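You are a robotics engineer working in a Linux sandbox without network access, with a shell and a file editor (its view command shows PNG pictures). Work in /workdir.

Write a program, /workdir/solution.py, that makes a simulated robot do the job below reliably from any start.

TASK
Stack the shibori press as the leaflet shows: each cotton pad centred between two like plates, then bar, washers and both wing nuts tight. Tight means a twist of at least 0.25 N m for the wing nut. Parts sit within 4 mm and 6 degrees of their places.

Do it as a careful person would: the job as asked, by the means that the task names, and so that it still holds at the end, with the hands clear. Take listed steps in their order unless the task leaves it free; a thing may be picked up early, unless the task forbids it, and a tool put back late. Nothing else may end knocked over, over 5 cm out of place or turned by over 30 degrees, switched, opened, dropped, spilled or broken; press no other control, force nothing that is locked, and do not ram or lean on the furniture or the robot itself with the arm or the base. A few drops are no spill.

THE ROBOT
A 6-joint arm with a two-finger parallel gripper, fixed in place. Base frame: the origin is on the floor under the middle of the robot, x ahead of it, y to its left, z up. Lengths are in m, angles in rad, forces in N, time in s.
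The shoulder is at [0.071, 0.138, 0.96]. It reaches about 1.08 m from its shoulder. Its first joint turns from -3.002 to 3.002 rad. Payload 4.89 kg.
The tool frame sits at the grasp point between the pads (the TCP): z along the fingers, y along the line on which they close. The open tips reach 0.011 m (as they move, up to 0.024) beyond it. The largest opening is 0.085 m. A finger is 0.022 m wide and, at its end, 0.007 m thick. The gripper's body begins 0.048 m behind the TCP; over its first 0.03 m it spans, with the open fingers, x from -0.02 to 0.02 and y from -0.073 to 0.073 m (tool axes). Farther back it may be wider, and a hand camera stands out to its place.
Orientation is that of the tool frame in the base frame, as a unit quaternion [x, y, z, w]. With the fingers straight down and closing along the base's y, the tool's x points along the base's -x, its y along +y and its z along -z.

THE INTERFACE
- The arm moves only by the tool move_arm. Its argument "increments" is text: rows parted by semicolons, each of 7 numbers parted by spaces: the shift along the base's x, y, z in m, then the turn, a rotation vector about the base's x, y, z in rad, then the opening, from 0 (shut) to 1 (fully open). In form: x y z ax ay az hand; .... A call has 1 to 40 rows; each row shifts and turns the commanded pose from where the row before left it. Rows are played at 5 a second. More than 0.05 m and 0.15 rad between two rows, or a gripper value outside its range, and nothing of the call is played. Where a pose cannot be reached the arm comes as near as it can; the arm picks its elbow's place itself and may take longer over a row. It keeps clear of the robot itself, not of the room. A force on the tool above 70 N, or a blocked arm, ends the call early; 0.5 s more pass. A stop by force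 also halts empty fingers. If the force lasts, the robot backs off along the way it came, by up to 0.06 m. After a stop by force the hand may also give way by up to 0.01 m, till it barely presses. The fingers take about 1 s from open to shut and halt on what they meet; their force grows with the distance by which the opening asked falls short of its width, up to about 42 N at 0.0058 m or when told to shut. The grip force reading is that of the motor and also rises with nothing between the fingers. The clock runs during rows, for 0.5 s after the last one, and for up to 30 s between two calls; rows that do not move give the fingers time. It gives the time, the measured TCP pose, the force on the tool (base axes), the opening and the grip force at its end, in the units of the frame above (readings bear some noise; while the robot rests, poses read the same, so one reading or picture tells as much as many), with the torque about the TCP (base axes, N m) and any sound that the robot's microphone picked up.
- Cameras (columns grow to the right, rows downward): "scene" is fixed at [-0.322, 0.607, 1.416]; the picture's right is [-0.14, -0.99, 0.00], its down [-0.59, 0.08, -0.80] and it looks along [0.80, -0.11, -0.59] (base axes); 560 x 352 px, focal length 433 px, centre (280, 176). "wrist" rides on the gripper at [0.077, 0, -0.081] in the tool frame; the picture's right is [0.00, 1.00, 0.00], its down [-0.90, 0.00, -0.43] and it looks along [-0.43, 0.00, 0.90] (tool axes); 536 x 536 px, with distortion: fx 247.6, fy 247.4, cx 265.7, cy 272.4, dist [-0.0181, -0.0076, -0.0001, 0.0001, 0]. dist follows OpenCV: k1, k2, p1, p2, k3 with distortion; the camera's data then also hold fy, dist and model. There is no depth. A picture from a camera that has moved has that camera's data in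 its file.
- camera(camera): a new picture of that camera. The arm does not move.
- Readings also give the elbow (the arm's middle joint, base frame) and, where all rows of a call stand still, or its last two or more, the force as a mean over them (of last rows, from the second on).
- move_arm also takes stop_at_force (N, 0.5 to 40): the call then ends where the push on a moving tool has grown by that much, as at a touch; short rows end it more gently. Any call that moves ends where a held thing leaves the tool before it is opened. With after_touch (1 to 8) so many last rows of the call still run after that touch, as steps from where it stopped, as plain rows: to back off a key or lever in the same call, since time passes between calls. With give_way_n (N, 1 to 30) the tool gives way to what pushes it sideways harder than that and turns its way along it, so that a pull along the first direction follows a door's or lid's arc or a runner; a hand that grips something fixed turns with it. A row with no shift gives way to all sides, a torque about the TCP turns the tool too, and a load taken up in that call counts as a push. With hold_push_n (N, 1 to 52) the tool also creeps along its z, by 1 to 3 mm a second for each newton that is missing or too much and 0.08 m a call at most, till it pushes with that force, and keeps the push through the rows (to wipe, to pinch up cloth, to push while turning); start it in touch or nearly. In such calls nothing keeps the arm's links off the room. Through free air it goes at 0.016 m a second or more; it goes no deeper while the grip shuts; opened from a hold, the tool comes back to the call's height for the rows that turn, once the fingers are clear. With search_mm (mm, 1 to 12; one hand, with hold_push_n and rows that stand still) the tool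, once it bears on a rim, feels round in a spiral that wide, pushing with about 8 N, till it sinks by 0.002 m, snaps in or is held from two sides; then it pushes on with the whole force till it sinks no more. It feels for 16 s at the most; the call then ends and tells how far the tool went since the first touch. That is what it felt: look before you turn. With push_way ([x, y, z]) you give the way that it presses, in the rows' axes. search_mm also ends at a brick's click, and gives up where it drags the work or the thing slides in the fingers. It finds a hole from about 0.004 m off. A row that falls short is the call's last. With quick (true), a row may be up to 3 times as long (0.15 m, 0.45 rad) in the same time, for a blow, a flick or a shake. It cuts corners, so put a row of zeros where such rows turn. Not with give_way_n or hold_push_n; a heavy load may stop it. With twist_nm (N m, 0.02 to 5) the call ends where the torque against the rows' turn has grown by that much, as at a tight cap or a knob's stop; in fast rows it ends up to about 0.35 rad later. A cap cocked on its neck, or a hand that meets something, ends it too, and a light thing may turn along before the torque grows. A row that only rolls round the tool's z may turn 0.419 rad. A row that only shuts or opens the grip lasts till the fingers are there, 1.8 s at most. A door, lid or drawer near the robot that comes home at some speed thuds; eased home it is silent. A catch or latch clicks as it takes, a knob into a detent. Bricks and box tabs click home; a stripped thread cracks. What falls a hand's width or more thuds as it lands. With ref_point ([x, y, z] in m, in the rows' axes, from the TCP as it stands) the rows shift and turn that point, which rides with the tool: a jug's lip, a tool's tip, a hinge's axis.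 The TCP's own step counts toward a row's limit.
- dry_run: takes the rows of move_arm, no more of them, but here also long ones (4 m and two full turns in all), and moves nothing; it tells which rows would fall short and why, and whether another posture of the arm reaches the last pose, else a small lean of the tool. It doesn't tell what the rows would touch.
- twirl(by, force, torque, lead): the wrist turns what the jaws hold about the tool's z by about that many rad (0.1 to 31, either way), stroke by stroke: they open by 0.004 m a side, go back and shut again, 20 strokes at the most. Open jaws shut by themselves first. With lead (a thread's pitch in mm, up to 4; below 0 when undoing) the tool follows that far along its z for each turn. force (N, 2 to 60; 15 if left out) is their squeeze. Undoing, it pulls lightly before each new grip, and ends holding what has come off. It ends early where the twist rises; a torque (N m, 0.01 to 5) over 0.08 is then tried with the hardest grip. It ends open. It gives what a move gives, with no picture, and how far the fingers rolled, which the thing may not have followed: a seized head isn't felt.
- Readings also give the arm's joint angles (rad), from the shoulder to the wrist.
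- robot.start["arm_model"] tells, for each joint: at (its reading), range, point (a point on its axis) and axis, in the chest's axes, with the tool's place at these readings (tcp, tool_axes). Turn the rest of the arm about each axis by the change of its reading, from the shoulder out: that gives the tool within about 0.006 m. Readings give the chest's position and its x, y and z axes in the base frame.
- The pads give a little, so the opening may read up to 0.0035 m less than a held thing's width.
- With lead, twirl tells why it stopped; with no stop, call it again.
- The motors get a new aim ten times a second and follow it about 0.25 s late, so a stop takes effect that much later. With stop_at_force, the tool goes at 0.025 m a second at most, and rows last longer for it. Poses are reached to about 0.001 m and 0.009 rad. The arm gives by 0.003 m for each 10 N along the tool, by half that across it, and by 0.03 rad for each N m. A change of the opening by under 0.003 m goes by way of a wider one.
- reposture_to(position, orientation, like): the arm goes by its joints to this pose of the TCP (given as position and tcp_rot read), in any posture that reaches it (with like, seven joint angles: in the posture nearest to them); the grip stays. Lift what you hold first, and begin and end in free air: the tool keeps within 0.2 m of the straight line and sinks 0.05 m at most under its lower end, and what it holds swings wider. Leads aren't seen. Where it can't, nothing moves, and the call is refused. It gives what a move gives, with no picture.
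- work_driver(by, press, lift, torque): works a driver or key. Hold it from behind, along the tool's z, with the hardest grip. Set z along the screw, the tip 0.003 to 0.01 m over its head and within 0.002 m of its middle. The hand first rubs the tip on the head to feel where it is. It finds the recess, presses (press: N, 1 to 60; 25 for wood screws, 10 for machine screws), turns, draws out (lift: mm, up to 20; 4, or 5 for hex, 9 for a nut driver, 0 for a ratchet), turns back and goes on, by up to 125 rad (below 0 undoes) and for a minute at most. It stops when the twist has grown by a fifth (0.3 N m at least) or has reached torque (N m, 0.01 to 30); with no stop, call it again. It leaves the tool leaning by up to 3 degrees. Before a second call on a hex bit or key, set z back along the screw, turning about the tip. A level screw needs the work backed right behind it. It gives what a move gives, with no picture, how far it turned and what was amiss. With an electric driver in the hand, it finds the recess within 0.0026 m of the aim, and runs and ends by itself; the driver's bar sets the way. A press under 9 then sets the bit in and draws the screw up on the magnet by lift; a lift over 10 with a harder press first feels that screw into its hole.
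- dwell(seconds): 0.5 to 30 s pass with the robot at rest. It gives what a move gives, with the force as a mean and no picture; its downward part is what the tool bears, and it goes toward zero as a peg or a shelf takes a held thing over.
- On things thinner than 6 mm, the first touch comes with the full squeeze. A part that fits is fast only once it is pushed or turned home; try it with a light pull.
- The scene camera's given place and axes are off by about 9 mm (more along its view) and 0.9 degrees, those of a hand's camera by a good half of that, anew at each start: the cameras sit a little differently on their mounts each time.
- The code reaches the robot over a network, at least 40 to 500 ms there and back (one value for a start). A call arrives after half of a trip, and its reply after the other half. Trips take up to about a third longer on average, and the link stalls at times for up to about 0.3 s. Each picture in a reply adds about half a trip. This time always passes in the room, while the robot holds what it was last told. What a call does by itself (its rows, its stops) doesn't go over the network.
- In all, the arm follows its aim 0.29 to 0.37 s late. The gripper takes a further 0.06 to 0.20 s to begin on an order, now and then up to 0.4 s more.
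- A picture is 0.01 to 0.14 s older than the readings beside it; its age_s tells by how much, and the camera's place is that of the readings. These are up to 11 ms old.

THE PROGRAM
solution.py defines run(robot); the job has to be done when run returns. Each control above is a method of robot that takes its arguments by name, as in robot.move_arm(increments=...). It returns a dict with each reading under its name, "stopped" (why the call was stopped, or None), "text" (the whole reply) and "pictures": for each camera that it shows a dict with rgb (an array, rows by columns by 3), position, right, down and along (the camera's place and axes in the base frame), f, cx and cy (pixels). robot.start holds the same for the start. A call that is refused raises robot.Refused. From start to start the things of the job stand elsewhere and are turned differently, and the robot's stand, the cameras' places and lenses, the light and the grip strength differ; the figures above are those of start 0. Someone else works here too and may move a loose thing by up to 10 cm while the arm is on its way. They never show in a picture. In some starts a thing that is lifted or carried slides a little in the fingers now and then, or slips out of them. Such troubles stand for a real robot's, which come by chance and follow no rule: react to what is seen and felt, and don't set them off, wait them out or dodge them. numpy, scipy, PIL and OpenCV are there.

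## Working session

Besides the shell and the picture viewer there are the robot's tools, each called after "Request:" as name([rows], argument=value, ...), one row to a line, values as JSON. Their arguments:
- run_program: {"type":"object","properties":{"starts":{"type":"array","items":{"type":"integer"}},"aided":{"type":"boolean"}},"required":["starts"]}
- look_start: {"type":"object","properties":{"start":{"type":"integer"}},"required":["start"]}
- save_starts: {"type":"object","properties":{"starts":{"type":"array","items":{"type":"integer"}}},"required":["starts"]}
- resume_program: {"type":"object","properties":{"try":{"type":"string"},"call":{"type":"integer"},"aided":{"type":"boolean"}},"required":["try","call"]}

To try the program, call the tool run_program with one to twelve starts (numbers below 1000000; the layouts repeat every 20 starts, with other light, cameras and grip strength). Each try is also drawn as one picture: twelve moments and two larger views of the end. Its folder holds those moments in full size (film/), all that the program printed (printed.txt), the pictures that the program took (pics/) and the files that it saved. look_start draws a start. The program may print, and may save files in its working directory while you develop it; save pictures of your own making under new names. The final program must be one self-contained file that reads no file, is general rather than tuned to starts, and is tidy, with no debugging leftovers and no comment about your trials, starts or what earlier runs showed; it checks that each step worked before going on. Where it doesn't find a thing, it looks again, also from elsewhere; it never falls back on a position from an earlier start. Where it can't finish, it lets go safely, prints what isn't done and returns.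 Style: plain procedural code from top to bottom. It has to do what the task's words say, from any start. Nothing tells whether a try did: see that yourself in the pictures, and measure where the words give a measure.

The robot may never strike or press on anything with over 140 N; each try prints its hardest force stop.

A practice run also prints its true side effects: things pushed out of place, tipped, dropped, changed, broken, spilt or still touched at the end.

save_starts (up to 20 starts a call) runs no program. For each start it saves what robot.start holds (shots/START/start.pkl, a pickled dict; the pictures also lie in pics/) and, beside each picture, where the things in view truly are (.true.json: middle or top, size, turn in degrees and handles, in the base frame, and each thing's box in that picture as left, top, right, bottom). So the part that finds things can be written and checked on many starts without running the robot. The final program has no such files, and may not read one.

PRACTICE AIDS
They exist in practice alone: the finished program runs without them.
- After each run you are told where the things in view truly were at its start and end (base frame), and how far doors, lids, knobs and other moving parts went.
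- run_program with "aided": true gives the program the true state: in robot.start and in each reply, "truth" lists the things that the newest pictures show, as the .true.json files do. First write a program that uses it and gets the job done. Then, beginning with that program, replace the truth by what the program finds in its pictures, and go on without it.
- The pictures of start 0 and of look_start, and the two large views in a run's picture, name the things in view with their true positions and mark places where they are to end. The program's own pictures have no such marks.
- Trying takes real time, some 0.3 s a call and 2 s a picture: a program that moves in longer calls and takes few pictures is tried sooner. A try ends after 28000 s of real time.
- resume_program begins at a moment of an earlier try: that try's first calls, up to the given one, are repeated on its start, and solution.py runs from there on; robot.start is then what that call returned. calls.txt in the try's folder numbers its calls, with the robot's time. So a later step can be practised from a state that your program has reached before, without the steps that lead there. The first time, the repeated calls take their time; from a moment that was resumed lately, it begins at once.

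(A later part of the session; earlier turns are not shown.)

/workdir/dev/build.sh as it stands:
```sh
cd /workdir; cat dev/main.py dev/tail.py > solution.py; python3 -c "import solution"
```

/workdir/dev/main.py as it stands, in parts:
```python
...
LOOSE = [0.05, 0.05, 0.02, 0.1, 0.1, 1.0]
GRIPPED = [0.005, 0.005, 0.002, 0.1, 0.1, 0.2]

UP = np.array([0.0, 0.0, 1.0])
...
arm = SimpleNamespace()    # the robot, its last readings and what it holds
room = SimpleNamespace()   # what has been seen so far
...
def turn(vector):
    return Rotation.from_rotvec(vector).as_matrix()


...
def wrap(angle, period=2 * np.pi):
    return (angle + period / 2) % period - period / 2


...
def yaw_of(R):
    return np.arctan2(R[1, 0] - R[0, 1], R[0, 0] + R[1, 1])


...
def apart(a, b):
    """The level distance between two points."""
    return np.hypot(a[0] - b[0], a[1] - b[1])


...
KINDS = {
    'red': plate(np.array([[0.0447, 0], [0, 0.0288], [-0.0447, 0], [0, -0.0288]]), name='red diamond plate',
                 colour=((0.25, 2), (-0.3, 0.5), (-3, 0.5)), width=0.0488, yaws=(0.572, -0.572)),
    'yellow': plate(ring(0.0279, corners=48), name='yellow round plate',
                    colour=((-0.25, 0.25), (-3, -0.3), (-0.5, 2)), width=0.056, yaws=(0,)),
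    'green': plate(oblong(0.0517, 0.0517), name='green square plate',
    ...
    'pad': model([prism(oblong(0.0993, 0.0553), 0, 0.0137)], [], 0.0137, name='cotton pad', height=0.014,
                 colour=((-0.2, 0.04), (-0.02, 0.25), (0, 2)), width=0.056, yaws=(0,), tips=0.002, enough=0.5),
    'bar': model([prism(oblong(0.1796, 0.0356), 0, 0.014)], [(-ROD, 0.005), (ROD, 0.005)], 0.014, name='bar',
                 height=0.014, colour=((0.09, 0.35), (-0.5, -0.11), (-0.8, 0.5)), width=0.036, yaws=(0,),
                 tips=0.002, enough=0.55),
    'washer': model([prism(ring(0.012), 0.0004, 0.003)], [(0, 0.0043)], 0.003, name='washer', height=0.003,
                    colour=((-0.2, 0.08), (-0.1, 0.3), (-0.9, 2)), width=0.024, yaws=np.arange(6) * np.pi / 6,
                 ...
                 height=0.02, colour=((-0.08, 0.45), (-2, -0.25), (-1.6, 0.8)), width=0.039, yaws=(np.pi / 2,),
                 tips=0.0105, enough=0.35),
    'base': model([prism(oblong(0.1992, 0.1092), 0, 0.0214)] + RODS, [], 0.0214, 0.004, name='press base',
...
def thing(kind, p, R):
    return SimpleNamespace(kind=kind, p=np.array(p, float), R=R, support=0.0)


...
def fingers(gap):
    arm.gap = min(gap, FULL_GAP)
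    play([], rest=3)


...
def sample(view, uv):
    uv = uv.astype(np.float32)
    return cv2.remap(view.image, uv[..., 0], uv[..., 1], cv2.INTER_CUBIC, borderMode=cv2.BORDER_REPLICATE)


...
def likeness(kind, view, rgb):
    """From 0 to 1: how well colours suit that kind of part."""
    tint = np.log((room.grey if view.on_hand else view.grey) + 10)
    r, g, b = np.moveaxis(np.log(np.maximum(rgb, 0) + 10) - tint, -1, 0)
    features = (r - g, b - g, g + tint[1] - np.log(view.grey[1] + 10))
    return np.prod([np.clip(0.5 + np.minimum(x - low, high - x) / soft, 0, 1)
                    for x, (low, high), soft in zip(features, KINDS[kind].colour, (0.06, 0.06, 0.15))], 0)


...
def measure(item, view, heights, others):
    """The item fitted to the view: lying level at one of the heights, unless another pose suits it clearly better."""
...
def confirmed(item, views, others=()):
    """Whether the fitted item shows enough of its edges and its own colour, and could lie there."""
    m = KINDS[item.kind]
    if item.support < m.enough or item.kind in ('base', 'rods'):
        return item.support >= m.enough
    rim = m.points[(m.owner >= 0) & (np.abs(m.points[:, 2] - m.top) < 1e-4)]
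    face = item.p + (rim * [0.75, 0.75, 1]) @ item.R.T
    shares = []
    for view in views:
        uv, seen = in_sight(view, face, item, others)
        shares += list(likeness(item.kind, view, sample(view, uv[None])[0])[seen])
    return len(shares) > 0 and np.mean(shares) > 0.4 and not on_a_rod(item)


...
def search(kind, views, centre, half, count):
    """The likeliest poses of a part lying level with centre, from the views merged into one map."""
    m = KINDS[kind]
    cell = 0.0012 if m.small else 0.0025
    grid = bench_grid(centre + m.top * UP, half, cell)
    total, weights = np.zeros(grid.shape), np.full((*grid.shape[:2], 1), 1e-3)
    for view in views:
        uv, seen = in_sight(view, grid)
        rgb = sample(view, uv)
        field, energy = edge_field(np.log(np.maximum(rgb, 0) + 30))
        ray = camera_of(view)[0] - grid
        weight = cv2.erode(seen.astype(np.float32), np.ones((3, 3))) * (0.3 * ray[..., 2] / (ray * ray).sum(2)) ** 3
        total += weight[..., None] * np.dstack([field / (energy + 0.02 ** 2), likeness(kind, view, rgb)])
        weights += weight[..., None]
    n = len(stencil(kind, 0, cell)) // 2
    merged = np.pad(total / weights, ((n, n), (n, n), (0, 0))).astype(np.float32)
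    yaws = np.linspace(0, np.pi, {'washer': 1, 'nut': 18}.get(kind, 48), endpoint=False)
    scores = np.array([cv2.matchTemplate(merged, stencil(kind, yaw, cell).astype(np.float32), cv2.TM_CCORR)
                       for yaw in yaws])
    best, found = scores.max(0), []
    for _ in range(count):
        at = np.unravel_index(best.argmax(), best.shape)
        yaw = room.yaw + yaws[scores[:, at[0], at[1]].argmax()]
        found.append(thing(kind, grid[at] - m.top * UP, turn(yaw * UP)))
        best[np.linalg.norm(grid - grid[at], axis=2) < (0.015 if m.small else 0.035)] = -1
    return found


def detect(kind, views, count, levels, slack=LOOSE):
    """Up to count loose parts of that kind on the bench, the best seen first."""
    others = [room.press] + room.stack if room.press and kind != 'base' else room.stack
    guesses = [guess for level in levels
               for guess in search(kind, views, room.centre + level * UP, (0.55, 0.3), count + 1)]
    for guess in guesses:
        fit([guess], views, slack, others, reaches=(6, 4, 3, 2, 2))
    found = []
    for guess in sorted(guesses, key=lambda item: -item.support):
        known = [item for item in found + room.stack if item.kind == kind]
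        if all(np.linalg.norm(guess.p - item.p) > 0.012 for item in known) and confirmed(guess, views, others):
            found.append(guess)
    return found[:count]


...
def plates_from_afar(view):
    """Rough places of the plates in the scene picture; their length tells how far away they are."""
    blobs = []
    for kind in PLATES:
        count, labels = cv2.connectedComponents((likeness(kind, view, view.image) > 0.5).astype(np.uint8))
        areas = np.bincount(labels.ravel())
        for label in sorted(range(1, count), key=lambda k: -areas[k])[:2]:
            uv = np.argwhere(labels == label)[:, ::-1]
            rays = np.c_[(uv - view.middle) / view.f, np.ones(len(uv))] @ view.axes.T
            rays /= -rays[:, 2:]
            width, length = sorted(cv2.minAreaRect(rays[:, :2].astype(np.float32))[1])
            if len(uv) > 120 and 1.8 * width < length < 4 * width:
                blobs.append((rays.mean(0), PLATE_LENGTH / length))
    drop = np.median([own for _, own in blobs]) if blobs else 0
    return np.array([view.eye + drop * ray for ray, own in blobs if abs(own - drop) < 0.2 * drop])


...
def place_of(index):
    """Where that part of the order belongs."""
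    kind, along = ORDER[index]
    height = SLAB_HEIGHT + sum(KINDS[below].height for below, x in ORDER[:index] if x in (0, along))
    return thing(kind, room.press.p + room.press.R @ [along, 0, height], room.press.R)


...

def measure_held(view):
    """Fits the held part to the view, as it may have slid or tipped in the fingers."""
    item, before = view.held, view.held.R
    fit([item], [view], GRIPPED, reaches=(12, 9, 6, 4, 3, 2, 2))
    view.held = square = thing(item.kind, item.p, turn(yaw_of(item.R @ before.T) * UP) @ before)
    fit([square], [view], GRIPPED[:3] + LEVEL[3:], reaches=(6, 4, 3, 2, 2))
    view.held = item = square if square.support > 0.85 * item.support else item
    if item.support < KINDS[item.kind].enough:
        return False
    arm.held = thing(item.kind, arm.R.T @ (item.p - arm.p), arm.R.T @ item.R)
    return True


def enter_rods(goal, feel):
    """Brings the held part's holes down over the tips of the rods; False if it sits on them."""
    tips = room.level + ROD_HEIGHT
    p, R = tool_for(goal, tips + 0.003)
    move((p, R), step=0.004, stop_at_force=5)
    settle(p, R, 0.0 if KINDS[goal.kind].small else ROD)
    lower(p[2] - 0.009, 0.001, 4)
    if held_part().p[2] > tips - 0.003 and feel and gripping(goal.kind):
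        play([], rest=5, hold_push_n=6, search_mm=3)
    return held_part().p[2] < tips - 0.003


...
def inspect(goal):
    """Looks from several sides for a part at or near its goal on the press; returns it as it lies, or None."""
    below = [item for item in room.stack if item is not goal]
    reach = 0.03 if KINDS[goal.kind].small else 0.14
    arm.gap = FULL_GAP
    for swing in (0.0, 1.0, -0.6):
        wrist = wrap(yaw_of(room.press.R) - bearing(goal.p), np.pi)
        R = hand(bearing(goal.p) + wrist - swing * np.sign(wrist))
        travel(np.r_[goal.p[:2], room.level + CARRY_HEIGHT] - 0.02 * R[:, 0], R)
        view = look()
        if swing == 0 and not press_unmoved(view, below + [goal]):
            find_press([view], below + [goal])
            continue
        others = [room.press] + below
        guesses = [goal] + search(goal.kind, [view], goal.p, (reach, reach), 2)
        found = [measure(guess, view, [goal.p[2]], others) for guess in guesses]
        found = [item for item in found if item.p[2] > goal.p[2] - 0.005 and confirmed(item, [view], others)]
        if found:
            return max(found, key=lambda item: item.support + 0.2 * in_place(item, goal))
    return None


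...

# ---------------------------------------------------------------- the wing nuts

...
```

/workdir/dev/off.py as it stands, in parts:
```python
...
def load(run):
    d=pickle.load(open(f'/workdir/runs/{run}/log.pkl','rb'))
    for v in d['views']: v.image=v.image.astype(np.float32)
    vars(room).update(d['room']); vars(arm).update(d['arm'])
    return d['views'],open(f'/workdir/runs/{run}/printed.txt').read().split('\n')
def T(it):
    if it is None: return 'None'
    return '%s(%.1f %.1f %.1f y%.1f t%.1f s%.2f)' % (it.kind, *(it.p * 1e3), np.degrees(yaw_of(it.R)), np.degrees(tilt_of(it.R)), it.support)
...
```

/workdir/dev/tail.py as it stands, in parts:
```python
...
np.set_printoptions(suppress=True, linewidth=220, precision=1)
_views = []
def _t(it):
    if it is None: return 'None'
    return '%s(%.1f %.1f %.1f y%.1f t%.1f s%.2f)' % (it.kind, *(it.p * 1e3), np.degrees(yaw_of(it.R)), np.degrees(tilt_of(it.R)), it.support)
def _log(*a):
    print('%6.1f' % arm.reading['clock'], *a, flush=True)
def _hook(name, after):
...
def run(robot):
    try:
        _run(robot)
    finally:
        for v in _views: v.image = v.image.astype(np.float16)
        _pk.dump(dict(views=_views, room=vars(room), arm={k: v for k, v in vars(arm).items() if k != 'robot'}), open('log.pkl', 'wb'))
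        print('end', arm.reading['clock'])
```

View /workdir/dev/a.png

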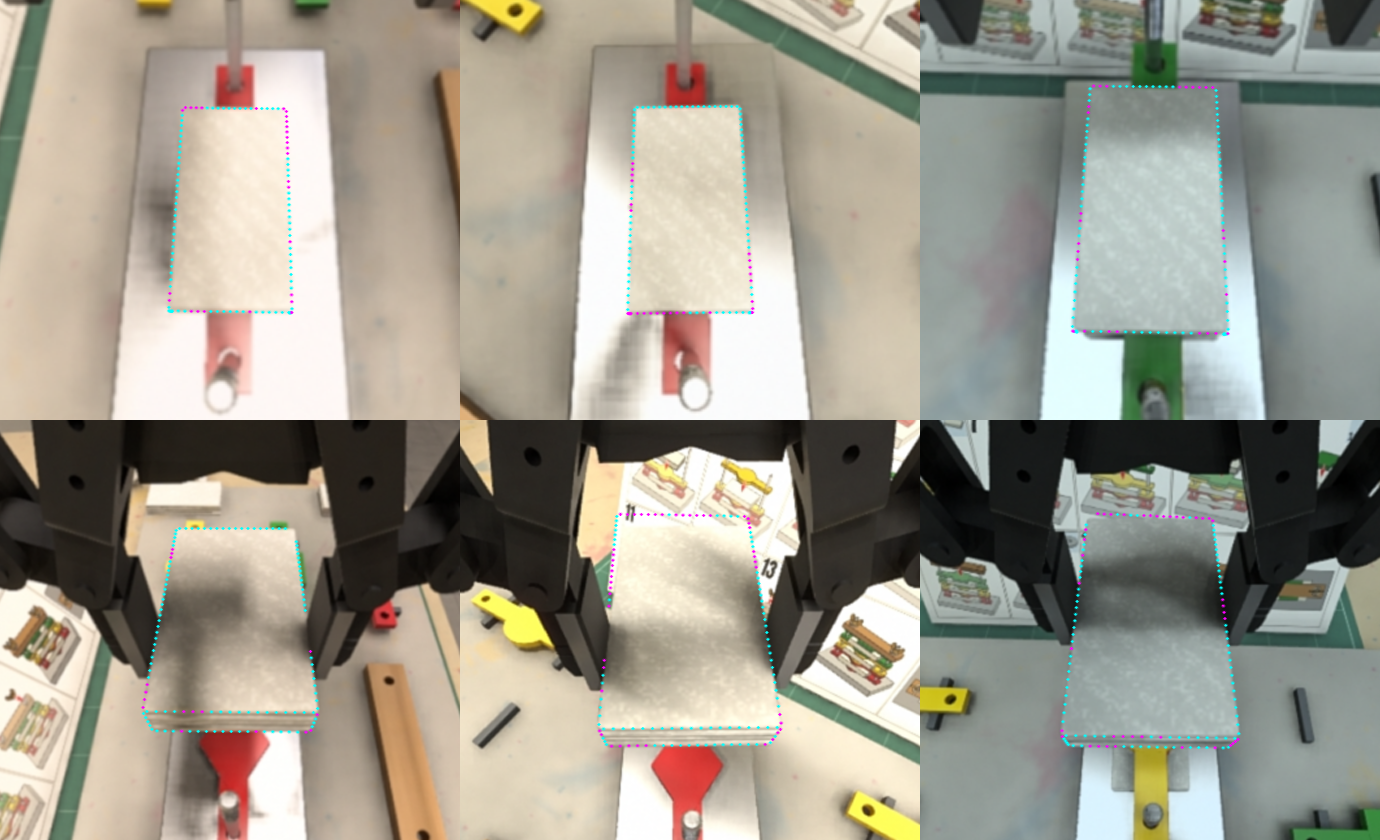

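```bash
cd /workdir; python3 - <<'EOF'
s=open('dev/main.py').read()
def rep(a,b):
    global s
    assert s.count(a)==1,(s.count(a),a)
    s=s.replace(a,b)
def between(a,b,new):
    global s
    i=s.index(a); j=s.index(b,i)
    s=s[:i]+new+s[j:]
rep("GRIPPED = [0.005, 0.005, 0.002, 0.1, 0.1, 0.2]\n","")
rep('''    """From 0 to 1: how well colours suit that kind of part."""''','''    """From 0 to 1: how well colours suit that kind of part in redness, blueness and brightness."""''')
rep('''    return np.prod([np.clip(0.5 + np.minimum(x - low, high - x) / soft, 0, 1)
                    for x, (low, high), soft in zip(features, KINDS[kind].colour, (0.06, 0.06, 0.15))], 0)''','''    return np.array([np.clip(0.5 + np.minimum(x - low, high - x) / soft, 0, 1)
                     for x, (low, high), soft in zip(features, KINDS[kind].colour, (0.06, 0.06, 0.15))])''')
rep("likeness(kind, view, rgb)])","likeness(kind, view, rgb).prod(0)])")
rep("(likeness(kind, view, view.image) > 0.5)","(likeness(kind, view, view.image).prod(0) > 0.5)")
rep("    face = item.p + (rim * [0.75, 0.75, 1]) @ item.R.T\n","    face = item.p + np.vstack([rim * [k, k, 1] for k in (0.75, 0.5, 0.25)[:1 if m.small else 3]]) @ item.R.T\n")
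rep("sample(view, uv[None])[0])[seen])","sample(view, uv[None])[0])[:2].prod(0)[seen])")
rep("tips=0.002, enough=0.5),\n    'bar'","tips=0.002, enough=0.55),\n    'bar'")
rep("def detect(kind,",'''def candidates(goal, view, reach, others):
    """Fits of a part at or near where it should be, the best first; lying as expected counts in a fit's favour."""
    guesses = [goal] + search(goal.kind, [view], goal.p, (reach, reach), 2)
    found = [measure(guess, view, [goal.p[2]], others) for guess in guesses]
    for item in found:
        item.support += 0.15 * in_place(item, goal)
    return sorted(found, key=lambda item: -item.support)


def in_place(item, goal):
    swing = 0 if KINDS[item.kind].small else wrap(yaw_of(item.R) - yaw_of(goal.R), np.pi)
    return apart(item.p, goal.p) < 0.0025 and abs(item.p[2] - goal.p[2]) < 0.0035 and abs(swing) < 0.05


def detect(kind,''')
between("def measure_held","def enter_rods",'''def measure_held(view):
    """Finds the held part in the view, as it may have slid or tipped in the fingers."""
    expected, view.held = view.held, None
    view.held = item = candidates(expected, view, 0.02, [])[0]
    if item.support < KINDS[item.kind].enough:
        return False
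    arm.held = thing(item.kind, arm.R.T @ (item.p - arm.p), arm.R.T @ item.R)
    return True


''')
between("        guesses = [goal] + search(goal.kind, [view], goal.p, (reach, reach), 2)\n        found","# ---------------------------------------------------------------- the wing nuts",'''        for item in candidates(goal, view, reach, others):
            if item.p[2] > goal.p[2] - 0.005 and confirmed(item, [view], others):
                return item
    return None


''')
rep("reach = 0.03 if KINDS[goal.kind].small else 0.14","reach = 0.05 if goal.kind in ('pad', 'washer', 'nut') else 0.14")
open('dev/main.py','w').write(s)
EOF
sh dev/build.sh; cd dev; cat > t8.py <<'EOF'
from off import *
import time
for run in ['012_start14','012_start3','012_start1','012_start0']:
    views,L=load(run); stack=list(room.stack); print(run,len(stack))
    room.level=room.press.p[2]=0.7485
    pic=None; seen=set()
    for l in L:
        m=re.search(r'pic (\d+)',l)
        if m: pic=int(m.group(1))
        if l[7:12]=='pick ': hz=float(re.search(r'\[ *(\S+) +(\S+) +(\S+?) *\] rot',l).group(3))
        if (' held ' in l or 'HELD' in l):
            v=views[pic]; key=(v.held.kind,'HELD' in l,int(float(l.split()[0])/300))
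            if key in seen: continue
            seen.add(key)
            old=T(v.held); v.held.R=turn(yaw_of(v.held.R)*UP)
            Rt=v.axes@np.array([[0,1,0],[-0.9,0,-0.43],[-0.43,0,0.9]]); v.held.p[2]=(v.eye-Rt@arm.eye)[2]-hz/1e3
            r=measure_held(v); print('  held',pic,old,'->',T(v.held),r)
        m=re.search(r'inspect (\d+)',l)
        if m:
            i=int(m.group(1)); key=('i',i,int(float(l.split()[0])/500))
            if key in seen: continue
            seen.add(key); goal=place_of(i); room.stack=stack[:i]; others=[room.press]+room.stack; v=views[pic]; t=time.time()
            if goal.kind not in('pad','nut','washer'): continue
            found = candidates(goal,v,0.05,others)
            print('inspect',i,pic,['%s %s %d'%(T(f)[-16:],(f.p-goal.p)*1e3,confirmed(f,[v],others)) for f in found])
EOF
python3 t8.py
```

```text
012_start14 12
  held 14 red(520.6 362.6 918.6 y-133.5 t1.1 s0.86) -> red(520.6 362.7 918.9 y-133.7 t0.0 s0.96) True
  held 17 pad(521.8 362.5 919.0 y47.0 t0.9 s0.68) -> pad(521.6 362.3 918.6 y46.9 t0.0 s0.81) True
inspect 1 18 ['33.5 t0.0 s0.93) [-0.4 -1.1  0. ] 1', '46.6 t0.0 s0.46) [-12.  -13.4  -0. ] 0', '45.8 t0.0 s0.43) [18.1 18.6  0. ] 0']
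  held 23 yellow(519.8 362.7 919.4 y47.4 t0.4 s0.84) -> yellow(519.9 362.7 919.5 y47.4 t0.0 s0.98) True
  held 26 pad(520.2 363.4 918.2 y46.7 t2.8 s0.62) -> pad(520.4 363.3 918.1 y46.7 t0.0 s0.74) True
  held 27 pad(521.4 363.7 919.8 y47.1 t2.6 s0.61) -> pad(521.3 363.3 919.3 y46.7 t0.0 s0.70) True
inspect 4 28 ['33.8 t0.0 s0.90) [-1.2 -1.3 -0. ] 1', '46.2 t0.0 s0.49) [13.7 14.2 -0. ] 0', '46.1 t0.0 s0.44) [-15.8 -16.4  -0. ] 0']
  held 33 green(520.4 361.8 917.7 y47.0 t0.6 s0.86) -> green(520.4 361.7 917.6 y47.0 t0.6 s1.01) True
inspect 7 39 ['34.0 t0.0 s0.80) [-0.3  0.6 -0. ] 1', '45.7 t0.0 s0.47) [ 6.9  8.1 -0. ] 0', '46.1 t0.0 s0.44) [-16.3 -16.   -0. ] 0']
  held 51 bar(520.2 360.6 919.1 y46.4 t0.7 s0.80) -> bar(520.3 360.6 919.4 y46.5 t0.0 s0.90) True
  held 54 washer(567.1 413.5 918.3 y47.1 t6.0 s0.55) -> washer(567.7 414.1 918.1 y47.1 t0.0 s0.84) True
inspect 10 55 ['49.1 t0.0 s0.98) [-0.6 -0.5 -0. ] 1', '33.6 t0.0 s0.98) [-0.6 -0.5 -0. ] 1', '37.5 t0.0 s0.23) [-45.   -6.1   0. ] 0']
inspect 11 58 ['33.1 t0.0 s1.07) [ 0.7  0.2 -0. ] 1', '47.3 t0.0 s1.06) [ 0.7  0.2 -0. ] 1', '45.3 t0.5 s0.18) [-13.7 -37.9  18.7] 0']
  held 60 nut(569.1 413.4 920.2 y26.1 t1.1 s0.65) -> nut(568.6 414.0 919.1 y27.0 t0.0 s0.78) True
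inspect 12 61 ['78.8 t0.0 s0.72) [-1.1 -0.6 -0. ] 1', '27.9 t0.0 s0.52) [-1.1 -0.8 -0. ] 1', '64.4 t3.8 s0.13) [-31.2 -24.4  37.7] 0']
  held 70 nut(568.1 414.2 920.2 y27.6 t0.7 s0.63) -> nut(567.8 414.6 919.4 y28.3 t0.0 s0.77) True
inspect 12 83 ['90.4 t6.2 s0.63) [0.1 0.6 8. ] 1', '30.0 t0.0 s0.38) [-1.  -0.7 -0. ] 1', '64.6 t5.0 s0.14) [-31.4 -23.7  33.9] 0']
  held 85 nut(570.2 414.4 919.7 y-152.6 t7.0 s0.59) -> nut(568.7 415.1 918.6 y-148.7 t0.0 s0.66) True
012_start3 4
  held 14 red(550.8 570.1 916.9 y-45.0 t0.4 s0.83) -> red(550.8 570.2 916.8 y-45.1 t0.0 s0.97) True
  held 17 pad(548.4 570.7 914.6 y-45.1 t3.4 s0.75) -> pad(548.4 570.6 914.6 y-45.1 t3.4 s0.90) True
inspect 1 18 ['45.3 t0.0 s0.66) [-0.1  0.1  0. ] 1', '45.2 t0.0 s0.66) [-0.1  0.1  0. ] 1', '44.9 t0.0 s0.27) [-22.8  23.    0. ] 0']
  held 26 yellow(549.1 571.4 914.8 y138.0 t0.2 s0.78) -> yellow(549.1 571.4 914.8 y137.9 t0.2 s0.93) True
  held 29 pad(548.6 571.3 916.5 y-45.1 t0.6 s0.68) -> pad(548.7 571.2 916.2 y-45.0 t0.0 s0.80) True
inspect 4 33 ['45.6 t0.6 s0.54) [  0.7   0.7 -30.1] 0', '45.3 t0.4 s0.50) [-13.  -11.4  -5.3] 0', '45.1 t1.0 s0.45) [ 15.9 -40.5  -5. ] 0']
inspect 4 45 ['45.8 t0.2 s0.61) [  0.5   0.4 -29.3] 1', '34.9 t2.4 s0.48) [  7.7 -31.6  -4.5] 0', '45.4 t0.0 s0.41) [-11.8 -11.    0. ] 0']
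  held 53 pad(549.2 570.5 917.2 y-45.1 t0.7 s0.66) -> pad(549.5 570.4 916.6 y-44.6 t0.0 s0.79) True
  held 78 pad(550.4 570.2 916.4 y-45.0 t0.6 s0.66) -> pad(550.5 570.1 916.1 y-44.7 t0.0 s0.79) True
inspect 4 93 ['45.7 t0.5 s0.60) [  0.4   0.6 -29.1] 1', '45.3 t1.4 s0.48) [  8.2 -33.1  -5.4] 0', '45.4 t0.0 s0.41) [-12. -11.  -0.] 0']
  held 113 pad(549.0 569.2 915.4 y-45.4 t0.8 s0.64) -> pad(549.2 569.0 914.8 y-45.0 t0.0 s0.78) True
  held 138 pad(550.4 570.9 917.8 y-45.2 t0.3 s0.66) -> pad(550.5 570.9 917.8 y-45.2 t0.0 s0.78) True
inspect 4 141 ['45.6 t1.1 s0.58) [  0.8   0.6 -29.9] 1', '45.4 t0.0 s0.42) [-12.1 -11.    0. ] 0', '45.5 t0.0 s0.41) [  6.7 -30.   -0. ] 0']
012_start1 2
  held 14 red(525.7 320.4 919.7 y-101.7 t0.6 s0.79) -> red(525.7 320.3 919.7 y-101.6 t0.0 s0.92) True
  held 17 pad(524.0 320.8 921.1 y79.5 t3.9 s0.58) -> pad(524.5 319.5 919.3 y78.3 t0.0 s0.68) True
inspect 1 19 ['02.1 t0.0 s0.83) [ 0.7 -1.5 -0. ] 1', '77.9 t0.0 s0.83) [ 0.7 -1.5 -0. ] 1', '36.2 t0.0 s0.07) [-16.7 -30.1  -0. ] 0']
012_start0 1
  held 14 red(599.6 610.2 918.1 y-37.9 t0.6 s0.82) -> red(599.6 610.1 918.1 y-37.8 t0.0 s0.96) True
  held 17 pad(600.0 609.3 918.0 y-37.8 t0.2 s0.66) -> pad(599.9 609.5 918.5 y-37.5 t0.0 s0.77) True
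inspect 1 21 ['38.1 t2.7 s0.59) [  9.  -28.6  19.8] 0', '37.4 t1.4 s0.48) [-14.1 -10.7  18.7] 0', '35.4 t0.0 s0.09) [ 6.8 -1.7 -0. ] 0']
  held 30 pad(600.7 609.6 919.8 y-37.9 t0.3 s0.64) -> pad(600.5 609.7 920.0 y-37.8 t0.0 s0.79) True
inspect 1 60 ['38.2 t2.9 s0.62) [  9.9 -29.2  20. ] 0', '37.5 t1.0 s0.49) [-21.4  -5.   18.9] 0', '34.8 t0.0 s0.09) [ 5.7 -0.6  0. ] 0']
  held 69 pad(600.1 608.2 919.4 y-38.1 t0.4 s0.70) -> pad(600.2 608.1 919.2 y-38.1 t0.0 s0.82) True
```

```bash
cd /workdir; sed -i "s/tips=0.0105, enough=0.35/tips=0.0105, enough=0.45/" dev/main.py
python3 - <<'EOF'
t=open('/workdir/dev/tail.py').read()
t=t.replace("_views = []\n","_views = []\n_lines = []\n")
t=t.replace("    print('%6.1f' % arm.reading['clock'], *a, flush=True)","    _lines.append(' '.join(['%6.1f' % arm.reading['clock'], *map(str, a)]))")
t=t.replace("        for v in _views: v.image = v.image.astype(np.float16)\n","        open('log.txt', 'w').write('\\n'.join(_lines) + '\\n')\n        for v in _views: v.image = v.image.astype(np.float16)\n")
t=t.replace("        print('end', arm.reading['clock'])","        print('end', arm.reading['clock'], [l[:24] for l in _lines if 'FAILED' in l or 'NOT ' in l or 'MOVED' in l][:8])")
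open('/workdir/dev/tail.py','w').write(t)
s=open('/workdir/dev/off.py').read().replace("printed.txt","log.txt' if __import__('os').path.exists(f'/workdir/runs/{run}/log.txt') else f'/workdir/runs/{run}/printed.txt")
open('/workdir/dev/off.py','w').write(s)
EOF
sh dev/build.sh; python3 -m pyflakes dev/main.py 2>&1 | head; du -sh runs/012_start14 runs; df -h /workdir | tail -1; sed -n '/^def fetch/,$p' dev/main.py
```

```text
python3.13: No module named pyflakes
191M	runs/012_start14
1.1G	runs
/dev/vda        252G  2.7G   79G   4% /
def fetch(item, index):
    """Picks the item up and puts it on the press; returns where it should be now."""
    # Low on the rods, a pad is held off its middle so that the camera stays clear of them.
    if pick(item, 0.02 if index == 1 else 0.0):
        source = arm.p - 0.02 * UP, arm.R
        if not place(index):
            if gripping(item.kind):
                put_back(source)
        elif item.kind == 'nut':
            seat = place_of(index).p
            nut = thing('nut', np.r_[seat[:2], room.level + ROD_HEIGHT - THREAD_START], held_part().R)
            screw(nut, seat[2], seat[2])
            return nut
    return place_of(index)


def stack_part(index):
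    """Gets one part into its place, finding it anew whenever it has moved or slipped."""
    kind, goal = ORDER[index][0], place_of(index)
    for attempt in range(8):
        item = next((item for item in room.loose if item.kind == kind), None)
        if item:
            room.loose = [other for other in room.loose if other is not item]
            goal = fetch(item, index)
            let_go()
        item = inspect(goal)
        if item and in_place(item, goal):
            room.stack.append(thing(kind, goal.p, item.R) if kind == 'nut' else item)
            return
        if item:
            room.loose.insert(0, item)
        else:
            take_stock(sweep(attempt))
    raise RuntimeError('the %s could not be put in its place' % KINDS[kind].name)


def run(robot):
    vars(arm).update(robot=robot, gap=FULL_GAP, held=None)
    vars(room).update(mount=np.zeros(6), grey=None, press=None, level=None, stack=[], loose=[])
    note(robot.start)
    measure_arm(robot.start)
    arm.eye = arm.R.T @ (np.array(robot.start['pictures']['wrist']['position']) - arm.p)
    try:
        find_bench()
        views = calibrate()
        find_press(views, [])
        take_stock(views)
        for index in range(len(ORDER)):
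            stack_part(index)
        tighten_both()
        print('The press is stacked and both wing nuts are tight.')
    except (RuntimeError, robot.Refused) as trouble:
        left = [KINDS[kind].name for kind, _ in ORDER[len(room.stack):]]
        print('Not done: %s. Still to do: %s.' % (trouble, ', '.join(left + ['tightening the wing nuts'])))
    if room.level is not None:
        let_go()
        move((arm.p + 0.08 * UP, arm.R))
```

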